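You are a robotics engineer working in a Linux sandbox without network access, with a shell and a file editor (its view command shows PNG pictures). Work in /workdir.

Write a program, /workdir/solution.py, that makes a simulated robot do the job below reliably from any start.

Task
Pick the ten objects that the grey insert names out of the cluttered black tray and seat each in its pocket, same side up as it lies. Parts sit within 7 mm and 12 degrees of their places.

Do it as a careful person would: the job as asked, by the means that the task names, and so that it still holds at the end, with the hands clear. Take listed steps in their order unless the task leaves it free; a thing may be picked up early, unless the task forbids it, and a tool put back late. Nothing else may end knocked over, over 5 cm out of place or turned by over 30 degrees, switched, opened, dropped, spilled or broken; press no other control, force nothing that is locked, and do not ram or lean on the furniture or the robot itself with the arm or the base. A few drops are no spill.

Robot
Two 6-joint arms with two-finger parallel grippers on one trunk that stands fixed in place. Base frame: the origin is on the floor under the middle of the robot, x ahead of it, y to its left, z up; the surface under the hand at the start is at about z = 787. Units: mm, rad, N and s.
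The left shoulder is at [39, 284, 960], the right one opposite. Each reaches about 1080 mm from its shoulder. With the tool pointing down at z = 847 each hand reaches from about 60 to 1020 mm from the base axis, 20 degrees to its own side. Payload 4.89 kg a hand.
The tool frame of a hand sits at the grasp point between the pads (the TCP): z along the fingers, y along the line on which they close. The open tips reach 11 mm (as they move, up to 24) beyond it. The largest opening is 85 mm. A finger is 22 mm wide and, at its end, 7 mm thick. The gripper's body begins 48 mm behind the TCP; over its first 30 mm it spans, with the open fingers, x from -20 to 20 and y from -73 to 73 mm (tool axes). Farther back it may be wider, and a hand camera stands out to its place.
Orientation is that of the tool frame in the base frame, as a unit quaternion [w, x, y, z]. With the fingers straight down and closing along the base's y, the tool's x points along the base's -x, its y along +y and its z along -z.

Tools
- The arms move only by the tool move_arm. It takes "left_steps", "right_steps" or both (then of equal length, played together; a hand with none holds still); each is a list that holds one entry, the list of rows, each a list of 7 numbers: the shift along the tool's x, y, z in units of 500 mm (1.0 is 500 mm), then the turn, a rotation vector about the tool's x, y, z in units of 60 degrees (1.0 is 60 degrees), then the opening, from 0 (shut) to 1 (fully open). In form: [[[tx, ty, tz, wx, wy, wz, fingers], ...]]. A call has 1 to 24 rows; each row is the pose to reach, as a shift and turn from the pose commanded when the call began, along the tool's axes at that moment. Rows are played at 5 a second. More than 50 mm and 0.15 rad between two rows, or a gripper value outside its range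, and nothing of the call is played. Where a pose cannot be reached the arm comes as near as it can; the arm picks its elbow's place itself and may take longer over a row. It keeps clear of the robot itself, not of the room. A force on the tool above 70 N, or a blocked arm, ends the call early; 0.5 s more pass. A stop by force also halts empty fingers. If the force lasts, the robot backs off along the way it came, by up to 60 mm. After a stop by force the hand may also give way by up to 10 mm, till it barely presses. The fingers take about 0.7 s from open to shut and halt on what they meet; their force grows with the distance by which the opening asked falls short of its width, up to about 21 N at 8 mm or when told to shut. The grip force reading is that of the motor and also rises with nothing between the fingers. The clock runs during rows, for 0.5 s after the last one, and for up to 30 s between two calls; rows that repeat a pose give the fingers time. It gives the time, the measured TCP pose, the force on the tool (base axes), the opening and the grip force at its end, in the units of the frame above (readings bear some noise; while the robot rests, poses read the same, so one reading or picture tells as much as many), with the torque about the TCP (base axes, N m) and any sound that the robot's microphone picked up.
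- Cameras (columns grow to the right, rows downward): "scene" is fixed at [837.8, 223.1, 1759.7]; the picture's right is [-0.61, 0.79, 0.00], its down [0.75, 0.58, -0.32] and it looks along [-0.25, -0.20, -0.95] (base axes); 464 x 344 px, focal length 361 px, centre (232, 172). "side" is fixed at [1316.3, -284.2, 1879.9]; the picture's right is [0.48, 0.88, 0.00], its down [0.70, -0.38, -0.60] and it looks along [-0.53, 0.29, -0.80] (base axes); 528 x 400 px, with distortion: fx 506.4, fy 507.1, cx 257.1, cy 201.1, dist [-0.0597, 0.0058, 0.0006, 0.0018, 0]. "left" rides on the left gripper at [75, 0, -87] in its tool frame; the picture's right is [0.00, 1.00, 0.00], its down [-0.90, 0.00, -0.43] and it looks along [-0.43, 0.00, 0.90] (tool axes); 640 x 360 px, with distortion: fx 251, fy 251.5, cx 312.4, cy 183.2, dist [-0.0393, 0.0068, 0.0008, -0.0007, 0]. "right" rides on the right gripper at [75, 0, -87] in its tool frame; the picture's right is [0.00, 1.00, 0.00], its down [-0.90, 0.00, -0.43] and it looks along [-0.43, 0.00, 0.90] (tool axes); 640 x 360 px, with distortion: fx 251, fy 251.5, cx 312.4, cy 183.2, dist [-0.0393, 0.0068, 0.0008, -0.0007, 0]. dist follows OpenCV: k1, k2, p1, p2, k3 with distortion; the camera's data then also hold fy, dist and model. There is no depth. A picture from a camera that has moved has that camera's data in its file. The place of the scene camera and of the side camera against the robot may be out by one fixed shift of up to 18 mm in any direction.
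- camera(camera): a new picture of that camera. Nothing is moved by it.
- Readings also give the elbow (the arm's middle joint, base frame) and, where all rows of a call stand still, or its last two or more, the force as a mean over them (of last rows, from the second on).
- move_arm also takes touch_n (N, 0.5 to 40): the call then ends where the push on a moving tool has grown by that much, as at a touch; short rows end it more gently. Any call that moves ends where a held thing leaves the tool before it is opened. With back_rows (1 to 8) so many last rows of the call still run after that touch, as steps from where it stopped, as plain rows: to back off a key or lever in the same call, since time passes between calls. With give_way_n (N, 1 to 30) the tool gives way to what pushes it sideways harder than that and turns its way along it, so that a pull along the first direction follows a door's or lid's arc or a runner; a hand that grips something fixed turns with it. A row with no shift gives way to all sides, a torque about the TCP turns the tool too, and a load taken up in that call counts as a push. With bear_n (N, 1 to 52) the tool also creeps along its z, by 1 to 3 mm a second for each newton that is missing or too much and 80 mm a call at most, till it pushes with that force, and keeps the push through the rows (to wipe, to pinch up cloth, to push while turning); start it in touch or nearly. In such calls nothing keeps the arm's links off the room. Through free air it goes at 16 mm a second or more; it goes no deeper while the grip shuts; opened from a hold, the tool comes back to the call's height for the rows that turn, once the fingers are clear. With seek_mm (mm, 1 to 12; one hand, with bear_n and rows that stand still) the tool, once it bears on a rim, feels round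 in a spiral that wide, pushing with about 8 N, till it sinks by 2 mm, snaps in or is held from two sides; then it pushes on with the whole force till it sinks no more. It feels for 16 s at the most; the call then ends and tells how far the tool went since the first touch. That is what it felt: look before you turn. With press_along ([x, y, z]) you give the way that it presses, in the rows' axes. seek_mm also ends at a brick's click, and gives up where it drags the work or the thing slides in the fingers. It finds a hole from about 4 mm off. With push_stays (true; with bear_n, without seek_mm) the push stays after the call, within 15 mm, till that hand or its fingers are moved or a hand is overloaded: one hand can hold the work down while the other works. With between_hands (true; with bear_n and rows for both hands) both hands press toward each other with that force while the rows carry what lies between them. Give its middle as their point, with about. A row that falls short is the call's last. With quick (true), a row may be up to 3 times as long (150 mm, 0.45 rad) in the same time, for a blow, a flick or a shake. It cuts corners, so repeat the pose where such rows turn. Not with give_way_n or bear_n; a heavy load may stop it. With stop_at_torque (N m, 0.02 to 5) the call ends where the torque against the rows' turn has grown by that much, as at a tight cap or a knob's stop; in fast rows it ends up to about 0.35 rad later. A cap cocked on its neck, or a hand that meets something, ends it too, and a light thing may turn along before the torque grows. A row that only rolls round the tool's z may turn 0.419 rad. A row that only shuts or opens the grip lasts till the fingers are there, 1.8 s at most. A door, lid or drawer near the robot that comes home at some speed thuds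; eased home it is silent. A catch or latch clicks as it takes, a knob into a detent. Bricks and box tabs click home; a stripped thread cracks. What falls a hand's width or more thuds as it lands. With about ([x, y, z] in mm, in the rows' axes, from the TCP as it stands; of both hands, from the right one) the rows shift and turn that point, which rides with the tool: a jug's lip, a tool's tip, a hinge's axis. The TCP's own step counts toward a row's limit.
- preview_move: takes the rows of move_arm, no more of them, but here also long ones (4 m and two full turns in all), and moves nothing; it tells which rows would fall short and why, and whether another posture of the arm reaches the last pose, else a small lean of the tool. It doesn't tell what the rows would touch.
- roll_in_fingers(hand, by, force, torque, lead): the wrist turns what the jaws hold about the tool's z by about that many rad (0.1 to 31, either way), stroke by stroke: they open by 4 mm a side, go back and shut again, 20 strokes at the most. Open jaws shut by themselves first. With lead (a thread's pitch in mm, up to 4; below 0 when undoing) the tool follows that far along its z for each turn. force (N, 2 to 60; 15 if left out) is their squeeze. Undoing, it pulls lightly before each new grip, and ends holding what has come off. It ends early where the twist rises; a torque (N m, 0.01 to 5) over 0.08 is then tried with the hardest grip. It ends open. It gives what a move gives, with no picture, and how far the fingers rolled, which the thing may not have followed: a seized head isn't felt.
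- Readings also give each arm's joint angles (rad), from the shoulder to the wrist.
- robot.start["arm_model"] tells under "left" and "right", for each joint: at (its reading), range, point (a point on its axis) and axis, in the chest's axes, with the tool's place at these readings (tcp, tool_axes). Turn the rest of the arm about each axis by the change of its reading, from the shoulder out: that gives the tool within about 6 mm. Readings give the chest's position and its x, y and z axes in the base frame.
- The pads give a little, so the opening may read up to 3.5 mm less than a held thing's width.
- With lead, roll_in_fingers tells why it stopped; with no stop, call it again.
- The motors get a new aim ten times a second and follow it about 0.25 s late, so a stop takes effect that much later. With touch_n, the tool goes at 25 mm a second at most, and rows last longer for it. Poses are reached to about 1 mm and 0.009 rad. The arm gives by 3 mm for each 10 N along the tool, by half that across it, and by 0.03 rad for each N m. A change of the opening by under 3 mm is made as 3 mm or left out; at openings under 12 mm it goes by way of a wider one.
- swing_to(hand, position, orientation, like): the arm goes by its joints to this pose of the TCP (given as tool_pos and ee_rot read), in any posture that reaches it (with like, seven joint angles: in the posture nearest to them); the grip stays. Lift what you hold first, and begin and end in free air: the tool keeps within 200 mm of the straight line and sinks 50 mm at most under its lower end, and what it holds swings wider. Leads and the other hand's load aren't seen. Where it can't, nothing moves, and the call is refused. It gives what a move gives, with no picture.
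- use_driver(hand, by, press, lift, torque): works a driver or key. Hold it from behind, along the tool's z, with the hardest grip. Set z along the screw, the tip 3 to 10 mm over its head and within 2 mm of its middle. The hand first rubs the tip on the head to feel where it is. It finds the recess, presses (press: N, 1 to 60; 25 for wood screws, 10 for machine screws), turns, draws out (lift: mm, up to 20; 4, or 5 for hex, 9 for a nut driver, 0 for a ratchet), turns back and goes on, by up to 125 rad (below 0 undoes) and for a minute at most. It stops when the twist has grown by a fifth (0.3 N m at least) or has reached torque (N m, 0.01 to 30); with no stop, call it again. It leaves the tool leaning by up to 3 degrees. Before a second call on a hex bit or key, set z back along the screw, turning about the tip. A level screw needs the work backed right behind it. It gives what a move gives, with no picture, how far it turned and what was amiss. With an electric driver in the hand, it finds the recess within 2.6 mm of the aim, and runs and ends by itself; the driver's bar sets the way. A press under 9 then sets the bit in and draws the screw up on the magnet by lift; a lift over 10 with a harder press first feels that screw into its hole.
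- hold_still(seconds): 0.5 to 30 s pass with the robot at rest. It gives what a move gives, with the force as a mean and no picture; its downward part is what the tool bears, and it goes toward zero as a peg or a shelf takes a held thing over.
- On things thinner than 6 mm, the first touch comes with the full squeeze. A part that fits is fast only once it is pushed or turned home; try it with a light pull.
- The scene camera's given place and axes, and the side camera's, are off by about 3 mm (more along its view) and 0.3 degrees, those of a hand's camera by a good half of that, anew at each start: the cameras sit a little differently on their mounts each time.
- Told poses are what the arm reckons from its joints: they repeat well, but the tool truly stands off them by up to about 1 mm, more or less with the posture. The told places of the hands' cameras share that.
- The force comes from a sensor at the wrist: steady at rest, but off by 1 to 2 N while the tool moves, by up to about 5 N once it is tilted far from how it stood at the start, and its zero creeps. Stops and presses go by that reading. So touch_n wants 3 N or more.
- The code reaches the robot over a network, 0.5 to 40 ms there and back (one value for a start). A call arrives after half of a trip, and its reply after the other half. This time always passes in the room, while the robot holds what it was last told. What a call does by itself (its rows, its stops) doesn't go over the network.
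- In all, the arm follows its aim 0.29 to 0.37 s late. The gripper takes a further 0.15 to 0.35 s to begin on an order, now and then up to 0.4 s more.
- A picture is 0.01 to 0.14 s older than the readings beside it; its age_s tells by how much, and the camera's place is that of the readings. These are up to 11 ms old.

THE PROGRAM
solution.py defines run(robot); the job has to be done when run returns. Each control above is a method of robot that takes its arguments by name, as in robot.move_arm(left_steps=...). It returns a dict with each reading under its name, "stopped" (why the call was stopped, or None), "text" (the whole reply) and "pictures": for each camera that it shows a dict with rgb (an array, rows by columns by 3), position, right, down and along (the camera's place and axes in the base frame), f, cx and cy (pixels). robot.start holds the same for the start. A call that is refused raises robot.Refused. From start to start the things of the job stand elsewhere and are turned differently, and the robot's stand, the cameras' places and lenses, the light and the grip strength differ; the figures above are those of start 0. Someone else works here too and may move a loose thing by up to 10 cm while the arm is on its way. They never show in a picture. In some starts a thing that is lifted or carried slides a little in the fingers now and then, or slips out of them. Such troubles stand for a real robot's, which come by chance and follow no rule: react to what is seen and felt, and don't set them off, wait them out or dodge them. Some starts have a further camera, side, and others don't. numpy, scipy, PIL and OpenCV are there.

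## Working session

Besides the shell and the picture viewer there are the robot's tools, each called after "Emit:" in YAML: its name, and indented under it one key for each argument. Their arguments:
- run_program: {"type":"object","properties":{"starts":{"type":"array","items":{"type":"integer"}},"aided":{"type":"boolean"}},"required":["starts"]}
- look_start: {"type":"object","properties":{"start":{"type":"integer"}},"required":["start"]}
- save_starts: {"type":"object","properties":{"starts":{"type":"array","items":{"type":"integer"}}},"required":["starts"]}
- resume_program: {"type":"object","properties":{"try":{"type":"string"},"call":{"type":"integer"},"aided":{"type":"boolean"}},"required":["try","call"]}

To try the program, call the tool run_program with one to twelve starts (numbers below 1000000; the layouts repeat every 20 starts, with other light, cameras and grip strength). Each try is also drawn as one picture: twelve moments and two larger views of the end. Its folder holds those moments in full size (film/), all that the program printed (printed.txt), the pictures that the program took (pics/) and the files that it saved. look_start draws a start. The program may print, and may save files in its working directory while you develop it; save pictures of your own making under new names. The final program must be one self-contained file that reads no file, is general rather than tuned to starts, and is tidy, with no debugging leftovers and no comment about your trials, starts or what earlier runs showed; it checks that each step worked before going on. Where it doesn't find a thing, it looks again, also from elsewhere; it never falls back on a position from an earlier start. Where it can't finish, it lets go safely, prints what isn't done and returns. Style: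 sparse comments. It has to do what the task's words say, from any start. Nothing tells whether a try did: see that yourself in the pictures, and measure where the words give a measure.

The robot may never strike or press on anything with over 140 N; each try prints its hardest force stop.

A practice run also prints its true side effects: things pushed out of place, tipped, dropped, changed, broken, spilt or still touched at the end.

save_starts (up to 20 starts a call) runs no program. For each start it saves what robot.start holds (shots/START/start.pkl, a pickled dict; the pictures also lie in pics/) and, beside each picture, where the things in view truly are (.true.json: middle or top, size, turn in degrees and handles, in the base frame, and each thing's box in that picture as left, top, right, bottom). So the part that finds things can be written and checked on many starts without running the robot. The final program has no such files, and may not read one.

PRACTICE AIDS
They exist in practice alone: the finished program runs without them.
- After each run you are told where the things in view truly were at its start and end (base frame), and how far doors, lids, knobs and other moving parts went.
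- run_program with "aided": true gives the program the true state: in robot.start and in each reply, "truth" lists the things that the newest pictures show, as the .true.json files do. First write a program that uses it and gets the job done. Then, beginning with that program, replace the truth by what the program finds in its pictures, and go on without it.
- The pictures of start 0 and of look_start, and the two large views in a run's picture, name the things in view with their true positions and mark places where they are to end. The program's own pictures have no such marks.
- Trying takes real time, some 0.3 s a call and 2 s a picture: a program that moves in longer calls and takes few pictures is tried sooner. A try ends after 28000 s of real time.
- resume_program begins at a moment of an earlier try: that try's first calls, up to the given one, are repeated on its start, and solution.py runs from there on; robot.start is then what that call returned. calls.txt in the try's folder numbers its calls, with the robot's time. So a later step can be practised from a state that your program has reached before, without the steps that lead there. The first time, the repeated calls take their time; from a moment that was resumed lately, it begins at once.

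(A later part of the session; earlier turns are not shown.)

Emit:
run_program:
  starts: [3000,3001,3002,3003,3004,3005,3007,3008,3009,3010,3011,3012]

```text
start 3000: the program ran to its end; ended at 381 s after 178 calls; force stops 0; side effects: none; picture: runs/030_start3000/film.png
truly, at the start (base frame, mm): toy figure middle [688.0, -70.0, 824.0], turned -93.0 degrees; printed step block middle [667.0, -150.0, 840.0], turned -94.0 degrees; wall hook pack middle [790.0, -156.0, 821.0], turned -119.0 degrees; pipe connector middle [787.0, -225.0, 828.0], turned -90.0 degrees; self-inking stamp middle [661.0, -201.0, 821.0], turned 89.0 degrees; round tape measure middle [738.0, -114.0, 815.0], turned -90.0 degrees; hex prism middle [667.0, 81.0, 820.0], turned 0.0 degrees; spool middle [667.0, 18.0, 821.0], turned -90.0 degrees; cross block middle [626.0, 50.0, 818.0], turned -90.0 degrees; printed statuette middle [853.0, 89.0, 846.0], turned -90.0 degrees; stamp grip middle [675.0, -202.0, 820.0], slid to -0.0 (shut 0.0, open 11.0); square peg middle [530.0, 452.0, 822.0], turned -78.0 degrees; square peg middle [455.0, 456.0, 822.0], turned -84.0 degrees; dish brush middle [801.0, -3.0, 841.0], turned -71.0 degrees; square peg middle [380.0, 460.0, 822.0], turned -90.0 degrees; kit insert middle [790.0, 320.0, 809.0], turned -90.0 degrees
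truly, at the end (base frame, mm): toy figure middle [678.0, 247.0, 827.0], turned -90.0 degrees; printed step block middle [660.0, 359.0, 843.0], turned -90.0 degrees; wall hook pack middle [826.0, 408.0, 824.0], turned -90.0 degrees; pipe connector middle [677.0, 432.0, 831.0], turned -90.0 degrees; self-inking stamp middle [819.0, 221.0, 824.0], turned 90.0 degrees; round tape measure middle [795.0, 312.0, 818.0], turned -91.0 degrees; hex prism middle [870.0, 311.0, 823.0], turned 30.0 degrees; spool middle [940.0, 412.0, 824.0], turned -90.0 degrees; cross block middle [940.0, 330.0, 821.0], turned -90.0 degrees; printed statuette middle [939.0, 220.0, 849.0], turned -90.0 degrees; square peg middle [380.0, 460.0, 822.0], turned -90.0 degrees; square peg middle [455.0, 456.0, 822.0], turned -84.0 degrees; square peg middle [530.0, 452.0, 822.0], turned -78.0 degrees; trial card middle [450.0, 750.0, 788.0], turned -93.0 degrees; trial card middle [550.0, 750.0, 788.0], turned -86.0 degrees; felt sample tile middle [662.0, 609.0, 791.0], turned -84.0 degrees
truly, parts that move: stamp grip slides from 0 (shut) to 11 (open) mm: -0 at the start, -0 to -0 on the way, -0 at the end
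stamp: the fingers did not get round it
All ten parts are seated.

start 3001: the program ran to its end; ended at 429 s after 206 calls; force stops 0; side effects: none; picture: runs/030_start3001/film.png
truly, at the start (base frame, mm): toy figure middle [738.0, -119.0, 824.0], turned -93.0 degrees; printed step block middle [717.0, -200.0, 840.0], turned -94.0 degrees; wall hook pack middle [840.0, -206.0, 821.0], turned -119.0 degrees; pipe connector middle [837.0, -275.0, 828.0], turned -90.0 degrees; self-inking stamp middle [711.0, -251.0, 821.0], turned 89.0 degrees; round tape measure middle [788.0, -164.0, 815.0], turned -90.0 degrees; hex prism middle [717.0, 31.0, 820.0], turned 0.0 degrees; spool middle [717.0, -32.0, 821.0], turned -90.0 degrees; cross block middle [676.0, 0.0, 818.0], turned -90.0 degrees; printed statuette middle [903.0, 39.0, 846.0], turned -90.0 degrees; square peg middle [580.0, 402.0, 822.0], turned -78.0 degrees; square peg middle [505.0, 406.0, 822.0], turned -84.0 degrees; kit insert middle [840.0, 270.0, 809.0], turned -90.0 degrees; square peg middle [430.0, 410.0, 822.0], turned -90.0 degrees; stamp grip middle [726.0, -251.0, 820.0], slid to -0.0 (shut 0.0, open 11.0); dish brush middle [851.0, -53.0, 841.0], turned -71.0 degrees
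truly, at the end (base frame, mm): toy figure middle [729.0, 198.0, 827.0], turned -90.0 degrees; printed step block middle [709.0, 309.0, 843.0], turned -90.0 degrees; wall hook pack middle [876.0, 359.0, 824.0], turned -90.0 degrees; pipe connector middle [728.0, 380.0, 831.0], turned -90.0 degrees; self-inking stamp middle [870.0, 172.0, 824.0], turned 90.0 degrees; round tape measure middle [845.0, 262.0, 818.0], turned -91.0 degrees; hex prism middle [921.0, 261.0, 823.0], turned -30.0 degrees; spool middle [989.0, 361.0, 824.0], turned -86.0 degrees; cross block middle [991.0, 279.0, 821.0], turned -90.0 degrees; printed statuette middle [990.0, 171.0, 849.0], turned -90.0 degrees; square peg middle [430.0, 410.0, 822.0], turned -90.0 degrees; square peg middle [505.0, 406.0, 822.0], turned -84.0 degrees; square peg middle [580.0, 402.0, 822.0], turned -78.0 degrees; trial card middle [500.0, 700.0, 788.0], turned -93.0 degrees; trial card middle [600.0, 700.0, 788.0], turned -86.0 degrees
truly, parts that move: stamp grip slides from 0 (shut) to 11 (open) mm: -0 at the start, -0 to -0 on the way, -0 at the end
hex: stopped in row 14 (left hand): the held thing left the tool; the commanded pose is now the measured one
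stamp: stopped in row 17 (left hand): the held thing left the tool; the commanded pose is now the measured one
All ten parts are seated.

start 3002: the program ran to its end; ended at 420 s after 195 calls; force stops 0; side effects: none; picture: runs/030_start3002/film.png
truly, at the start (base frame, mm): toy figure middle [788.0, -120.0, 824.0], turned -93.0 degrees; printed step block middle [767.0, -200.0, 840.0], turned -94.0 degrees; wall hook pack middle [890.0, -206.0, 821.0], turned -119.0 degrees; pipe connector middle [887.0, -275.0, 828.0], turned -90.0 degrees; self-inking stamp middle [761.0, -251.0, 821.0], turned 89.0 degrees; round tape measure middle [838.0, -164.0, 815.0], turned -90.0 degrees; hex prism middle [767.0, 31.0, 820.0], turned 0.0 degrees; spool middle [767.0, -32.0, 821.0], turned -90.0 degrees; cross block middle [726.0, 0.0, 818.0], turned -90.0 degrees; printed statuette middle [953.0, 39.0, 846.0], turned -90.0 degrees; square peg middle [555.0, 406.0, 822.0], turned -84.0 degrees; square peg middle [480.0, 410.0, 822.0], turned -90.0 degrees; square peg middle [630.0, 402.0, 822.0], turned -78.0 degrees; stamp grip middle [775.0, -252.0, 820.0], slid to -0.0 (shut 0.0, open 11.0)
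truly, at the end (base frame, mm): toy figure middle [777.0, 198.0, 827.0], turned -90.0 degrees; printed step block middle [759.0, 309.0, 843.0], turned -90.0 degrees; wall hook pack middle [926.0, 358.0, 824.0], turned -90.0 degrees; pipe connector middle [779.0, 380.0, 831.0], turned -91.0 degrees; self-inking stamp middle [920.0, 171.0, 824.0], turned 90.0 degrees; round tape measure middle [893.0, 261.0, 818.0], turned -92.0 degrees; hex prism middle [970.0, 262.0, 823.0], turned -30.0 degrees; spool middle [1041.0, 362.0, 824.0], turned -90.0 degrees; cross block middle [1041.0, 280.0, 821.0], turned -90.0 degrees; printed statuette middle [1039.0, 172.0, 849.0], turned -90.0 degrees; square peg middle [480.0, 410.0, 822.0], turned -90.0 degrees; square peg middle [555.0, 406.0, 822.0], turned -84.0 degrees; trial card middle [550.0, 700.0, 788.0], turned -93.0 degrees; square peg middle [630.0, 402.0, 822.0], turned -78.0 degrees; trial card middle [650.0, 700.0, 788.0], turned -86.0 degrees
truly, parts that move: stamp grip slides from 0 (shut) to 11 (open) mm: -0 at the start, -0 to -0 on the way, -0 at the end
All ten parts are seated.

start 3003: the program ran to its end; ended at 344 s after 155 calls; force stops 0; side effects: none; picture: runs/030_start3003/film.png
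truly, at the start (base frame, mm): toy figure middle [588.0, -220.0, 824.0], turned -93.0 degrees; printed step block middle [567.0, -300.0, 840.0], turned -94.0 degrees; wall hook pack middle [690.0, -306.0, 821.0], turned -119.0 degrees; pipe connector middle [687.0, -375.0, 828.0], turned -90.0 degrees; self-inking stamp middle [561.0, -351.0, 821.0], turned 89.0 degrees; round tape measure middle [638.0, -264.0, 815.0], turned -90.0 degrees; hex prism middle [567.0, -69.0, 820.0], turned 0.0 degrees; spool middle [567.0, -132.0, 821.0], turned -90.0 degrees; cross block middle [526.0, -100.0, 818.0], turned -90.0 degrees; printed statuette middle [753.0, -61.0, 846.0], turned -90.0 degrees; stamp grip middle [575.0, -352.0, 820.0], slid to -0.0 (shut 0.0, open 11.0); kit insert middle [690.0, 170.0, 809.0], turned -90.0 degrees; teether pack middle [782.0, -685.0, 835.0], turned -68.0 degrees; square peg middle [430.0, 302.0, 822.0], turned -78.0 degrees; printed ramp middle [838.0, -582.0, 815.0], turned -87.0 degrees; dish brush middle [701.0, -153.0, 841.0], turned -71.0 degrees
truly, at the end (base frame, mm): toy figure middle [578.0, 98.0, 827.0], turned -90.0 degrees; printed step block middle [560.0, 211.0, 843.0], turned -90.0 degrees; wall hook pack middle [726.0, 258.0, 824.0], turned -90.0 degrees; pipe connector middle [579.0, 282.0, 831.0], turned -90.0 degrees; self-inking stamp middle [720.0, 72.0, 824.0], turned 90.0 degrees; round tape measure middle [694.0, 162.0, 818.0], turned -91.0 degrees; hex prism middle [770.0, 162.0, 823.0], turned 30.0 degrees; spool middle [840.0, 261.0, 824.0], turned -90.0 degrees; cross block middle [840.0, 179.0, 821.0], turned -90.0 degrees; printed statuette middle [840.0, 71.0, 849.0], turned -90.0 degrees; trial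 card middle [350.0, 600.0, 788.0], turned -93.0 degrees; trial card middle [450.0, 600.0, 788.0], turned -86.0 degrees; aluminium sample tile middle [566.0, 537.0, 791.0], turned -89.0 degrees; felt sample tile middle [562.0, 459.0, 791.0], turned -84.0 degrees; acrylic sample tile middle [570.0, 615.0, 791.0], turned -94.0 degrees; square peg middle [355.0, 306.0, 822.0], turned -84.0 degrees
truly, parts that move: stamp grip slides from 0 (shut) to 11 (open) mm: -0 at the start, -0 to -0 on the way, -0 at the end
All ten parts are seated.

start 3004: the program ran to its end; ended at 459 s after 213 calls; force stops 0; side effects: none; picture: runs/030_start3004/film.png
truly, at the start (base frame, mm): toy figure middle [738.0, -220.0, 824.0], turned -93.0 degrees; printed step block middle [717.0, -300.0, 840.0], turned -94.0 degrees; wall hook pack middle [840.0, -306.0, 821.0], turned -119.0 degrees; pipe connector middle [837.0, -375.0, 828.0], turned -90.0 degrees; self-inking stamp middle [711.0, -351.0, 821.0], turned 89.0 degrees; round tape measure middle [788.0, -264.0, 815.0], turned -90.0 degrees; hex prism middle [717.0, -69.0, 820.0], turned 0.0 degrees; spool middle [717.0, -132.0, 821.0], turned -90.0 degrees; cross block middle [676.0, -100.0, 818.0], turned -90.0 degrees; printed statuette middle [903.0, -61.0, 846.0], turned -90.0 degrees; square peg middle [580.0, 302.0, 822.0], turned -78.0 degrees; square peg middle [505.0, 306.0, 822.0], turned -84.0 degrees; square peg middle [430.0, 310.0, 822.0], turned -90.0 degrees; kit insert middle [840.0, 170.0, 809.0], turned -90.0 degrees; stamp grip middle [725.0, -352.0, 820.0], slid to -0.0 (shut 0.0, open 11.0); dish brush middle [851.0, -153.0, 841.0], turned -71.0 degrees
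truly, at the end (base frame, mm): toy figure middle [728.0, 99.0, 827.0], turned -90.0 degrees; printed step block middle [710.0, 210.0, 843.0], turned -90.0 degrees; wall hook pack middle [876.0, 258.0, 824.0], turned -90.0 degrees; pipe connector middle [727.0, 280.0, 831.0], turned -90.0 degrees; self-inking stamp middle [871.0, 71.0, 824.0], turned 90.0 degrees; round tape measure middle [845.0, 162.0, 818.0], turned -92.0 degrees; hex prism middle [920.0, 161.0, 823.0], turned -30.0 degrees; spool middle [990.0, 262.0, 824.0], turned -90.0 degrees; cross block middle [991.0, 179.0, 821.0], turned -90.0 degrees; printed statuette middle [990.0, 71.0, 849.0], turned -89.0 degrees; trial card middle [500.0, 600.0, 788.0], turned -93.0 degrees; square peg middle [430.0, 310.0, 822.0], turned -90.0 degrees; trial card middle [600.0, 600.0, 788.0], turned -86.0 degrees; square peg middle [505.0, 306.0, 822.0], turned -84.0 degrees; square peg middle [580.0, 302.0, 822.0], turned -78.0 degrees
truly, parts that move: stamp grip slides from 0 (shut) to 11 (open) mm: -0 at the start, -0 to -0 on the way, -0 at the end
tape: the fingers did not get round it
All ten parts are seated.

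start 3005: the program ran to its end; ended at 383 s after 180 calls; force stops 0; side effects: none; picture: runs/030_start3005/film.png
truly, at the start (base frame, mm): toy figure middle [795.0, -23.0, 824.0], turned -92.0 degrees; printed step block middle [774.0, -104.0, 840.0], turned -93.0 degrees; wall hook pack middle [898.0, -109.0, 821.0], turned -118.0 degrees; pipe connector middle [895.0, -177.0, 828.0], turned -90.0 degrees; self-inking stamp middle [769.0, -155.0, 821.0], turned 90.0 degrees; round tape measure middle [845.0, -67.0, 815.0], turned -89.0 degrees; hex prism middle [771.0, 127.0, 820.0], turned 1.0 degrees; spool middle [772.0, 64.0, 821.0], turned -89.0 degrees; cross block middle [731.0, 96.0, 818.0], turned -89.0 degrees; printed statuette middle [957.0, 137.0, 846.0], turned -89.0 degrees; square peg middle [630.0, 502.0, 822.0], turned -78.0 degrees; square peg middle [555.0, 506.0, 822.0], turned -84.0 degrees; kit insert middle [890.0, 370.0, 809.0], turned -90.0 degrees; square peg middle [480.0, 510.0, 822.0], turned -90.0 degrees; felt sample tile middle [762.0, 659.0, 791.0], turned -84.0 degrees; aluminium sample tile middle [766.0, 737.0, 791.0], turned -89.0 degrees
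truly, at the end (base frame, mm): toy figure middle [778.0, 298.0, 827.0], turned -90.0 degrees; printed step block middle [760.0, 409.0, 843.0], turned -90.0 degrees; wall hook pack middle [926.0, 458.0, 824.0], turned -90.0 degrees; pipe connector middle [778.0, 480.0, 831.0], turned -91.0 degrees; self-inking stamp middle [920.0, 272.0, 824.0], turned 90.0 degrees; round tape measure middle [894.0, 363.0, 818.0], turned -90.0 degrees; hex prism middle [970.0, 361.0, 823.0], turned 31.0 degrees; spool middle [1041.0, 462.0, 824.0], turned -89.0 degrees; cross block middle [1041.0, 380.0, 821.0], turned -90.0 degrees; printed statuette middle [1039.0, 271.0, 849.0], turned -90.0 degrees; square peg middle [480.0, 510.0, 822.0], turned -90.0 degrees; square peg middle [555.0, 506.0, 822.0], turned -84.0 degrees; square peg middle [630.0, 502.0, 822.0], turned -78.0 degrees; trial card middle [550.0, 800.0, 788.0], turned -93.0 degrees
truly, parts that move: stamp grip slides from 0 (shut) to 11 (open) mm: -0 at the start, -0 to -0 on the way, -0 at the end
hex: stopped in row 12 (left hand): the held thing left the tool; the commanded pose is now the measured one
All ten parts are seated.

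start 3007: the program ran to its end; ended at 405 s after 189 calls; force stops 0; side effects: none; picture: runs/030_start3007/film.png
truly, at the start (base frame, mm): toy figure middle [688.0, -219.0, 824.0], turned -93.0 degrees; printed step block middle [667.0, -300.0, 840.0], turned -94.0 degrees; wall hook pack middle [790.0, -306.0, 821.0], turned -119.0 degrees; pipe connector middle [787.0, -375.0, 828.0], turned -90.0 degrees; self-inking stamp middle [661.0, -351.0, 821.0], turned 89.0 degrees; round tape measure middle [738.0, -264.0, 815.0], turned -90.0 degrees; hex prism middle [667.0, -69.0, 820.0], turned 0.0 degrees; spool middle [667.0, -132.0, 821.0], turned -90.0 degrees; cross block middle [626.0, -100.0, 818.0], turned -90.0 degrees; printed statuette middle [853.0, -61.0, 846.0], turned -90.0 degrees; stamp grip middle [676.0, -351.0, 820.0], slid to -0.0 (shut 0.0, open 11.0); square peg middle [530.0, 302.0, 822.0], turned -78.0 degrees; square peg middle [455.0, 306.0, 822.0], turned -84.0 degrees; kit insert middle [790.0, 170.0, 809.0], turned -90.0 degrees; square peg middle [380.0, 310.0, 822.0], turned -90.0 degrees; dish brush middle [801.0, -153.0, 841.0], turned -71.0 degrees
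truly, at the end (base frame, mm): toy figure middle [678.0, 98.0, 827.0], turned -90.0 degrees; printed step block middle [660.0, 210.0, 843.0], turned -90.0 degrees; wall hook pack middle [826.0, 258.0, 824.0], turned -90.0 degrees; pipe connector middle [678.0, 280.0, 831.0], turned -91.0 degrees; self-inking stamp middle [820.0, 72.0, 824.0], turned 90.0 degrees; round tape measure middle [794.0, 160.0, 818.0], turned -91.0 degrees; hex prism middle [870.0, 161.0, 823.0], turned -30.0 degrees; spool middle [940.0, 262.0, 824.0], turned -90.0 degrees; cross block middle [941.0, 180.0, 821.0], turned 0.0 degrees; printed statuette middle [940.0, 71.0, 849.0], turned -89.0 degrees; trial card middle [450.0, 600.0, 788.0], turned -93.0 degrees; trial card middle [550.0, 600.0, 788.0], turned -86.0 degrees; square peg middle [380.0, 310.0, 822.0], turned -90.0 degrees; square peg middle [455.0, 306.0, 822.0], turned -84.0 degrees; square peg middle [530.0, 302.0, 822.0], turned -78.0 degrees; aluminium sample tile middle [666.0, 537.0, 791.0], turned -89.0 degrees
truly, parts that move: stamp grip slides from 0 (shut) to 11 (open) mm: -0 at the start, -0 to -0 on the way, -0 at the end
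cross: the fingers did not get round it
All ten parts are seated.

start 3008: the program ran to its end; ended at 383 s after 181 calls; force stops 0; side effects: none; picture: runs/030_start3008/film.png
truly, at the start (base frame, mm): toy figure middle [738.0, -19.0, 824.0], turned -93.0 degrees; printed step block middle [717.0, -100.0, 840.0], turned -94.0 degrees; wall hook pack middle [840.0, -106.0, 821.0], turned -119.0 degrees; pipe connector middle [837.0, -175.0, 828.0], turned -90.0 degrees; self-inking stamp middle [711.0, -151.0, 821.0], turned 89.0 degrees; round tape measure middle [788.0, -64.0, 815.0], turned -90.0 degrees; hex prism middle [717.0, 131.0, 820.0], turned 0.0 degrees; spool middle [717.0, 68.0, 821.0], turned -90.0 degrees; cross block middle [676.0, 100.0, 818.0], turned -90.0 degrees; printed statuette middle [903.0, 139.0, 846.0], turned -90.0 degrees; stamp grip middle [726.0, -151.0, 820.0], slid to -0.0 (shut 0.0, open 11.0); square peg middle [580.0, 502.0, 822.0], turned -78.0 degrees; square peg middle [505.0, 506.0, 822.0], turned -84.0 degrees; kit insert middle [840.0, 370.0, 809.0], turned -90.0 degrees; square peg middle [430.0, 510.0, 822.0], turned -90.0 degrees; dish brush middle [851.0, 47.0, 841.0], turned -71.0 degrees
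truly, at the end (base frame, mm): toy figure middle [729.0, 299.0, 827.0], turned -90.0 degrees; printed step block middle [710.0, 410.0, 843.0], turned -90.0 degrees; wall hook pack middle [876.0, 459.0, 824.0], turned -90.0 degrees; pipe connector middle [729.0, 480.0, 831.0], turned -90.0 degrees; self-inking stamp middle [870.0, 272.0, 824.0], turned 90.0 degrees; round tape measure middle [845.0, 364.0, 818.0], turned -93.0 degrees; hex prism middle [921.0, 362.0, 823.0], turned 31.0 degrees; spool middle [990.0, 462.0, 824.0], turned -90.0 degrees; cross block middle [990.0, 379.0, 821.0], turned -91.0 degrees; printed statuette middle [990.0, 271.0, 849.0], turned -91.0 degrees; square peg middle [430.0, 510.0, 822.0], turned -90.0 degrees; square peg middle [505.0, 506.0, 822.0], turned -84.0 degrees; square peg middle [580.0, 502.0, 822.0], turned -78.0 degrees; trial card middle [500.0, 800.0, 788.0], turned -93.0 degrees
truly, parts that move: stamp grip slides from 0 (shut) to 11 (open) mm: -0 at the start, -0 to -0 on the way, -0 at the end
tape: stopped in row 6 (left hand): the held thing left the tool; the commanded pose is now the measured one
All ten parts are seated.

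start 3009: the program ran to its end; ended at 354 s after 164 calls; force stops 0; side effects: none; picture: runs/030_start3009/film.png
truly, at the start (base frame, mm): toy figure middle [688.0, -120.0, 824.0], turned -93.0 degrees; printed step block middle [667.0, -200.0, 840.0], turned -94.0 degrees; wall hook pack middle [790.0, -206.0, 821.0], turned -119.0 degrees; pipe connector middle [787.0, -275.0, 828.0], turned -90.0 degrees; self-inking stamp middle [661.0, -251.0, 821.0], turned 89.0 degrees; round tape measure middle [738.0, -164.0, 815.0], turned -90.0 degrees; hex prism middle [667.0, 31.0, 820.0], turned 0.0 degrees; spool middle [667.0, -32.0, 821.0], turned -90.0 degrees; cross block middle [626.0, 0.0, 818.0], turned -90.0 degrees; printed statuette middle [853.0, 39.0, 846.0], turned -90.0 degrees; stamp grip middle [675.0, -252.0, 820.0], slid to -0.0 (shut 0.0, open 11.0); square peg middle [530.0, 402.0, 822.0], turned -78.0 degrees; square peg middle [455.0, 406.0, 822.0], turned -84.0 degrees; square peg middle [380.0, 410.0, 822.0], turned -90.0 degrees; kit insert middle [790.0, 270.0, 809.0], turned -90.0 degrees; picking tray middle [819.0, -114.0, 831.0], turned -90.0 degrees
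truly, at the end (base frame, mm): toy figure middle [678.0, 199.0, 827.0], turned -90.0 degrees; printed step block middle [661.0, 310.0, 843.0], turned -90.0 degrees; wall hook pack middle [826.0, 358.0, 824.0], turned -90.0 degrees; pipe connector middle [678.0, 381.0, 831.0], turned -90.0 degrees; self-inking stamp middle [821.0, 173.0, 824.0], turned 90.0 degrees; round tape measure middle [795.0, 263.0, 818.0], turned -91.0 degrees; hex prism middle [871.0, 262.0, 823.0], turned -29.0 degrees; spool middle [940.0, 362.0, 824.0], turned -90.0 degrees; cross block middle [940.0, 280.0, 821.0], turned -90.0 degrees; printed statuette middle [940.0, 171.0, 849.0], turned -90.0 degrees; square peg middle [380.0, 410.0, 822.0], turned -90.0 degrees; square peg middle [455.0, 406.0, 822.0], turned -84.0 degrees; square peg middle [530.0, 402.0, 822.0], turned -78.0 degrees; trial card middle [450.0, 700.0, 788.0], turned -93.0 degrees; trial card middle [550.0, 700.0, 788.0], turned -86.0 degrees; felt sample tile middle [662.0, 559.0, 791.0], turned -84.0 degrees
truly, parts that move: stamp grip slides from 0 (shut) to 11 (open) mm: -0 at the start, -0 to -0 on the way, -0 at the end
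All ten parts are seated.

start 3010: the program ran to its end; ended at 412 s after 188 calls; force stops 0; side effects: none; picture: runs/030_start3010/film.png
truly, at the start (base frame, mm): toy figure middle [638.0, -220.0, 824.0], turned -93.0 degrees; printed step block middle [617.0, -300.0, 840.0], turned -94.0 degrees; wall hook pack middle [740.0, -306.0, 821.0], turned -119.0 degrees; pipe connector middle [737.0, -375.0, 828.0], turned -90.0 degrees; self-inking stamp middle [611.0, -351.0, 821.0], turned 89.0 degrees; round tape measure middle [688.0, -264.0, 815.0], turned -90.0 degrees; hex prism middle [617.0, -69.0, 820.0], turned 0.0 degrees; spool middle [617.0, -132.0, 821.0], turned -90.0 degrees; cross block middle [576.0, -100.0, 818.0], turned -90.0 degrees; printed statuette middle [803.0, -61.0, 846.0], turned -90.0 degrees; stamp grip middle [625.0, -352.0, 820.0], slid to -0.0 (shut 0.0, open 11.0); kit insert middle [740.0, 170.0, 809.0], turned -90.0 degrees; dish brush middle [751.0, -153.0, 841.0], turned -71.0 degrees; square peg middle [480.0, 302.0, 822.0], turned -78.0 degrees; magnet pack middle [723.0, -151.0, 809.0], turned -70.0 degrees; square peg middle [405.0, 306.0, 822.0], turned -84.0 degrees
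truly, at the end (base frame, mm): toy figure middle [629.0, 99.0, 827.0], turned -90.0 degrees; printed step block middle [611.0, 211.0, 843.0], turned -89.0 degrees; wall hook pack middle [777.0, 259.0, 824.0], turned -90.0 degrees; pipe connector middle [629.0, 280.0, 831.0], turned -90.0 degrees; self-inking stamp middle [771.0, 73.0, 824.0], turned 90.0 degrees; round tape measure middle [744.0, 163.0, 818.0], turned -90.0 degrees; hex prism middle [820.0, 162.0, 823.0], turned 30.0 degrees; spool middle [889.0, 262.0, 824.0], turned -90.0 degrees; cross block middle [890.0, 180.0, 821.0], turned -90.0 degrees; printed statuette middle [889.0, 72.0, 849.0], turned -91.0 degrees; trial card middle [400.0, 600.0, 788.0], turned -93.0 degrees; trial card middle [500.0, 600.0, 788.0], turned -86.0 degrees; square peg middle [405.0, 306.0, 822.0], turned -84.0 degrees; square peg middle [330.0, 310.0, 822.0], turned -90.0 degrees; square peg middle [480.0, 302.0, 822.0], turned -78.0 degrees; aluminium sample tile middle [616.0, 537.0, 791.0], turned -89.0 degrees
truly, parts that move: stamp grip slides from 0 (shut) to 11 (open) mm: -0 at the start, -0 to -0 on the way, -0 at the end
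stamp: the fingers did not get round it
connector: the fingers did not get round it
All ten parts are seated.

start 3011: the program ran to its end; ended at 403 s after 192 calls; force stops 0; side effects: none; picture: runs/030_start3011/film.png
truly, at the start (base frame, mm): toy figure middle [738.0, -70.0, 824.0], turned -93.0 degrees; printed step block middle [717.0, -150.0, 840.0], turned -94.0 degrees; wall hook pack middle [840.0, -156.0, 821.0], turned -119.0 degrees; pipe connector middle [837.0, -225.0, 828.0], turned -90.0 degrees; self-inking stamp middle [711.0, -201.0, 821.0], turned 89.0 degrees; round tape measure middle [788.0, -114.0, 815.0], turned -90.0 degrees; hex prism middle [717.0, 81.0, 820.0], turned 0.0 degrees; spool middle [717.0, 18.0, 821.0], turned -90.0 degrees; cross block middle [676.0, 50.0, 818.0], turned -90.0 degrees; printed statuette middle [903.0, 89.0, 846.0], turned -90.0 degrees; square peg middle [580.0, 452.0, 822.0], turned -78.0 degrees; stamp grip middle [725.0, -202.0, 820.0], slid to -0.0 (shut 0.0, open 11.0); square peg middle [505.0, 456.0, 822.0], turned -84.0 degrees; kit insert middle [840.0, 320.0, 809.0], turned -90.0 degrees; square peg middle [430.0, 460.0, 822.0], turned -90.0 degrees; felt sample tile middle [712.0, 609.0, 791.0], turned -84.0 degrees
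truly, at the end (base frame, mm): toy figure middle [728.0, 248.0, 827.0], turned -90.0 degrees; printed step block middle [710.0, 360.0, 843.0], turned -89.0 degrees; wall hook pack middle [876.0, 409.0, 824.0], turned -90.0 degrees; pipe connector middle [727.0, 431.0, 831.0], turned -90.0 degrees; self-inking stamp middle [870.0, 221.0, 824.0], turned 90.0 degrees; round tape measure middle [845.0, 311.0, 818.0], turned -91.0 degrees; hex prism middle [920.0, 311.0, 823.0], turned 30.0 degrees; spool middle [990.0, 412.0, 824.0], turned -90.0 degrees; cross block middle [991.0, 330.0, 821.0], turned -91.0 degrees; printed statuette middle [989.0, 222.0, 849.0], turned -90.0 degrees; square peg middle [430.0, 460.0, 822.0], turned -90.0 degrees; square peg middle [505.0, 456.0, 822.0], turned -84.0 degrees; square peg middle [580.0, 452.0, 822.0], turned -78.0 degrees; trial card middle [500.0, 750.0, 788.0], turned -93.0 degrees; trial card middle [600.0, 750.0, 788.0], turned -86.0 degrees
truly, parts that move: stamp grip slides from 0 (shut) to 11 (open) mm: -0 at the start, -0 to -0 on the way, -0 at the end
stamp: the fingers did not get round it
All ten parts are seated.

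start 3012: the program ran to its end; ended at 497 s after 230 calls; force stops 0; side effects: none; picture: runs/030_start3012/film.png
truly, at the start (base frame, mm): toy figure middle [638.0, -69.0, 824.0], turned -93.0 degrees; printed step block middle [617.0, -150.0, 840.0], turned -94.0 degrees; wall hook pack middle [740.0, -156.0, 821.0], turned -119.0 degrees; pipe connector middle [737.0, -225.0, 828.0], turned -90.0 degrees; self-inking stamp middle [611.0, -201.0, 821.0], turned 89.0 degrees; round tape measure middle [688.0, -114.0, 815.0], turned -90.0 degrees; hex prism middle [617.0, 81.0, 820.0], turned 0.0 degrees; spool middle [617.0, 18.0, 821.0], turned -90.0 degrees; cross block middle [576.0, 50.0, 818.0], turned -90.0 degrees; printed statuette middle [803.0, 89.0, 846.0], turned -90.0 degrees; stamp grip middle [626.0, -201.0, 820.0], slid to -0.0 (shut 0.0, open 11.0); dish brush middle [751.0, -3.0, 841.0], turned -71.0 degrees; kit insert middle [740.0, 320.0, 809.0], turned -90.0 degrees; square peg middle [480.0, 452.0, 822.0], turned -78.0 degrees; magnet pack middle [723.0, -1.0, 809.0], turned -70.0 degrees; square peg middle [405.0, 456.0, 822.0], turned -84.0 degrees
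truly, at the end (base frame, mm): toy figure middle [630.0, 245.0, 827.0], turned -91.0 degrees; printed step block middle [610.0, 360.0, 843.0], turned -89.0 degrees; wall hook pack middle [776.0, 408.0, 824.0], turned -90.0 degrees; pipe connector middle [627.0, 432.0, 831.0], turned -92.0 degrees; self-inking stamp middle [770.0, 223.0, 824.0], turned 90.0 degrees; round tape measure middle [747.0, 311.0, 818.0], turned -91.0 degrees; hex prism middle [820.0, 312.0, 823.0], turned 150.0 degrees; spool middle [890.0, 412.0, 824.0], turned -90.0 degrees; cross block middle [890.0, 330.0, 821.0], turned -90.0 degrees; printed statuette middle [890.0, 221.0, 849.0], turned -90.0 degrees; square peg middle [405.0, 456.0, 822.0], turned -84.0 degrees; square peg middle [330.0, 460.0, 822.0], turned -90.0 degrees; square peg middle [480.0, 452.0, 822.0], turned -78.0 degrees; trial card middle [400.0, 750.0, 788.0], turned -93.0 degrees; felt sample tile middle [612.0, 609.0, 791.0], turned -84.0 degrees; trial card middle [500.0, 750.0, 788.0], turned -86.0 degrees
truly, parts that move: stamp grip slides from 0 (shut) to 11 (open) mm: -0 at the start, -0 to -0 on the way, -0 at the end
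hex: stopped in row 8 (left hand): the held thing left the tool; the commanded pose is now the measured one
figure: stopped in row 12 (left hand): the held thing left the tool; the commanded pose is now the measured one
connector: stopped in row 6 (left hand): the held thing left the tool; the commanded pose is now the measured one
All ten parts are seated.
```

```bash
cd /workdir && ls runs | tail -14 && ls runs/030_start3012 && ls runs/030_start3012/pics | wc -l && cat runs/030_start3012/printed.txt && cat dev/m1.py && head -c 1500 runs/030_start3012/calls.txt
```

```text
029_start2011
029_start2012
030_start3000
030_start3001
030_start3002
030_start3003
030_start3004
030_start3005
030_start3007
030_start3008
030_start3009
030_start3010
030_start3011
030_start3012
calls.txt
film
film.png
pics
printed.txt
solution.py
140
hex: stopped in row 8 (left hand): the held thing left the tool; the commanded pose is now the measured one
figure: stopped in row 12 (left hand): the held thing left the tool; the commanded pose is now the measured one
connector: stopped in row 6 (left hand): the held thing left the tool; the commanded pose is now the measured one
All ten parts are seated.
from lib import *
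run=sys.argv[1]; a,b=int(sys.argv[2]),int(sys.argv[3]); ims=[]
for f in sorted(glob.glob(f'../runs/{run}/pics/*.png')):
    n=int(os.path.basename(f)[:3])
    if a<=n<=b:
        im=cv2.resize(cv2.imread(f),(320,180),interpolation=cv2.INTER_AREA); cv2.putText(im,os.path.basename(f)[:5],(4,16),0,.6,(0,255,255),2); ims.append(im)
grid(ims,6)
1 3.8 s move_arm
2 6.3 s move_arm
3 6.3 s camera
4 9.2 s move_arm
5 13.1 s move_arm
6 13.1 s camera
7 15.8 s move_arm
8 15.8 s camera
9 17.5 s move_arm
10 17.5 s camera
11 21.3 s move_arm
12 24.8 s move_arm
13 24.8 s camera
14 27.7 s move_arm
15 27.7 s camera
16 29.4 s move_arm
17 29.4 s camera
18 39.1 s move_arm
19 39.1 s camera
20 43.6 s move_arm
21 45.5 s move_arm
22 47.4 s move_arm
23 51.5 s move_arm
24 51.5 s camera
25 54.8 s move_arm
26 56.4 s move_arm
27 58.5 s move_arm
28 58.5 s camera
29 61.8 s move_arm
30 61.8 s camera
31 66.6 s move_arm
32 68.5 s move_arm
33 70.3 s move_arm
34 74.2 s move_arm
35 74.2 s camera
36 77.7 s move_arm
37 79.3 s move_arm
38 81.4 s move_arm
39 81.4 s camera
40 83.8 s move_arm
41 83.8 s camera
42 87.8 s move_arm
43 89.6 s move_arm
44 91.5 s move_arm
45 93.8 s move_arm
46 93.8 s camera
47 99.5 s move_arm
48 101.2 s move_arm
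49 103.0 s move_arm
50 103.0 s camera
51 105.6 s move_arm
52 105.6 s camera
53 110.3 s move_arm
54 112.4 s move_arm
55 114.3 s move_arm
56 116.4 s move_arm
57 117.7 s move_arm
58 119.0 s move_arm
59 121.2 s move_arm
60 121.2 s camera
61 123.7 s move_arm
62 123.7 s camera
63 127.6 s move_arm
64 127.6 s camera
65 130.3 s move_arm
66 130.3 s camera
67 136.9 s move_arm
68 136.9 s camera
69 141.1 s move_arm
70 146.4 s move_arm
71 146.4 s camera
72 150.9 s move_arm
73 152.8 s move_arm
74 154.0 s move_arm
75 157.5 s move_arm
76 157.5 s camera
77 160.6 s move_arm
78 162.3 s move_arm
79 164.4 s move_arm
80 164.4 s camera
81 169.3 s
```

View /workdir/runs/030_start3012/film.png

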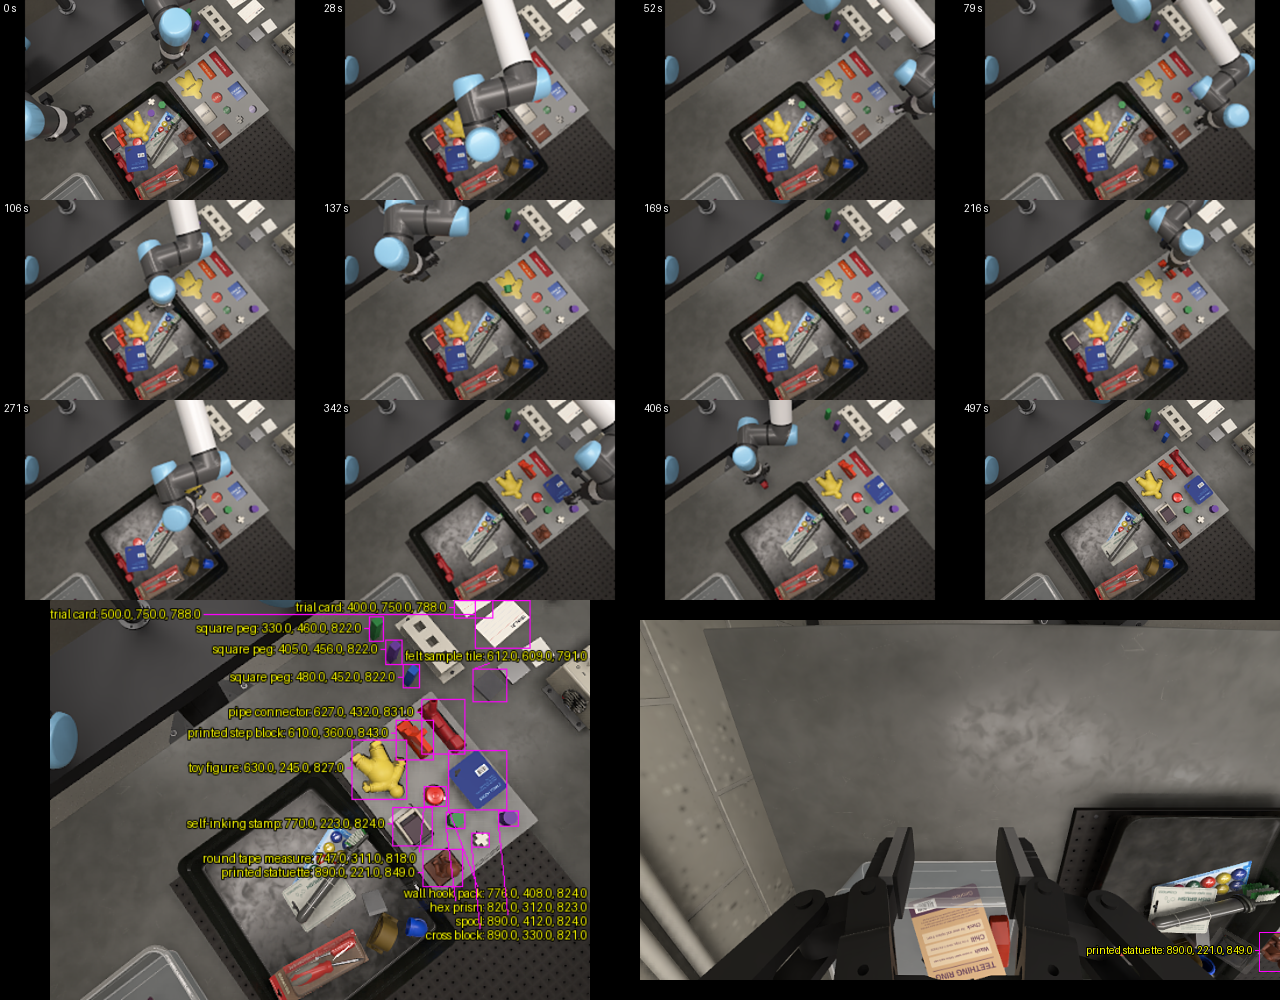

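```bash
cd /workdir/dev && ls ../runs/030_start3004/pics/*.png | wc -l && timeout 100 python m1.py 030_start3004 0 125 && cp ../view/a.png ../view/r3004a.png && timeout 100 python m1.py 030_start3004 126 300 && cp ../view/a.png ../view/r3004b.png
```

```text
65
```

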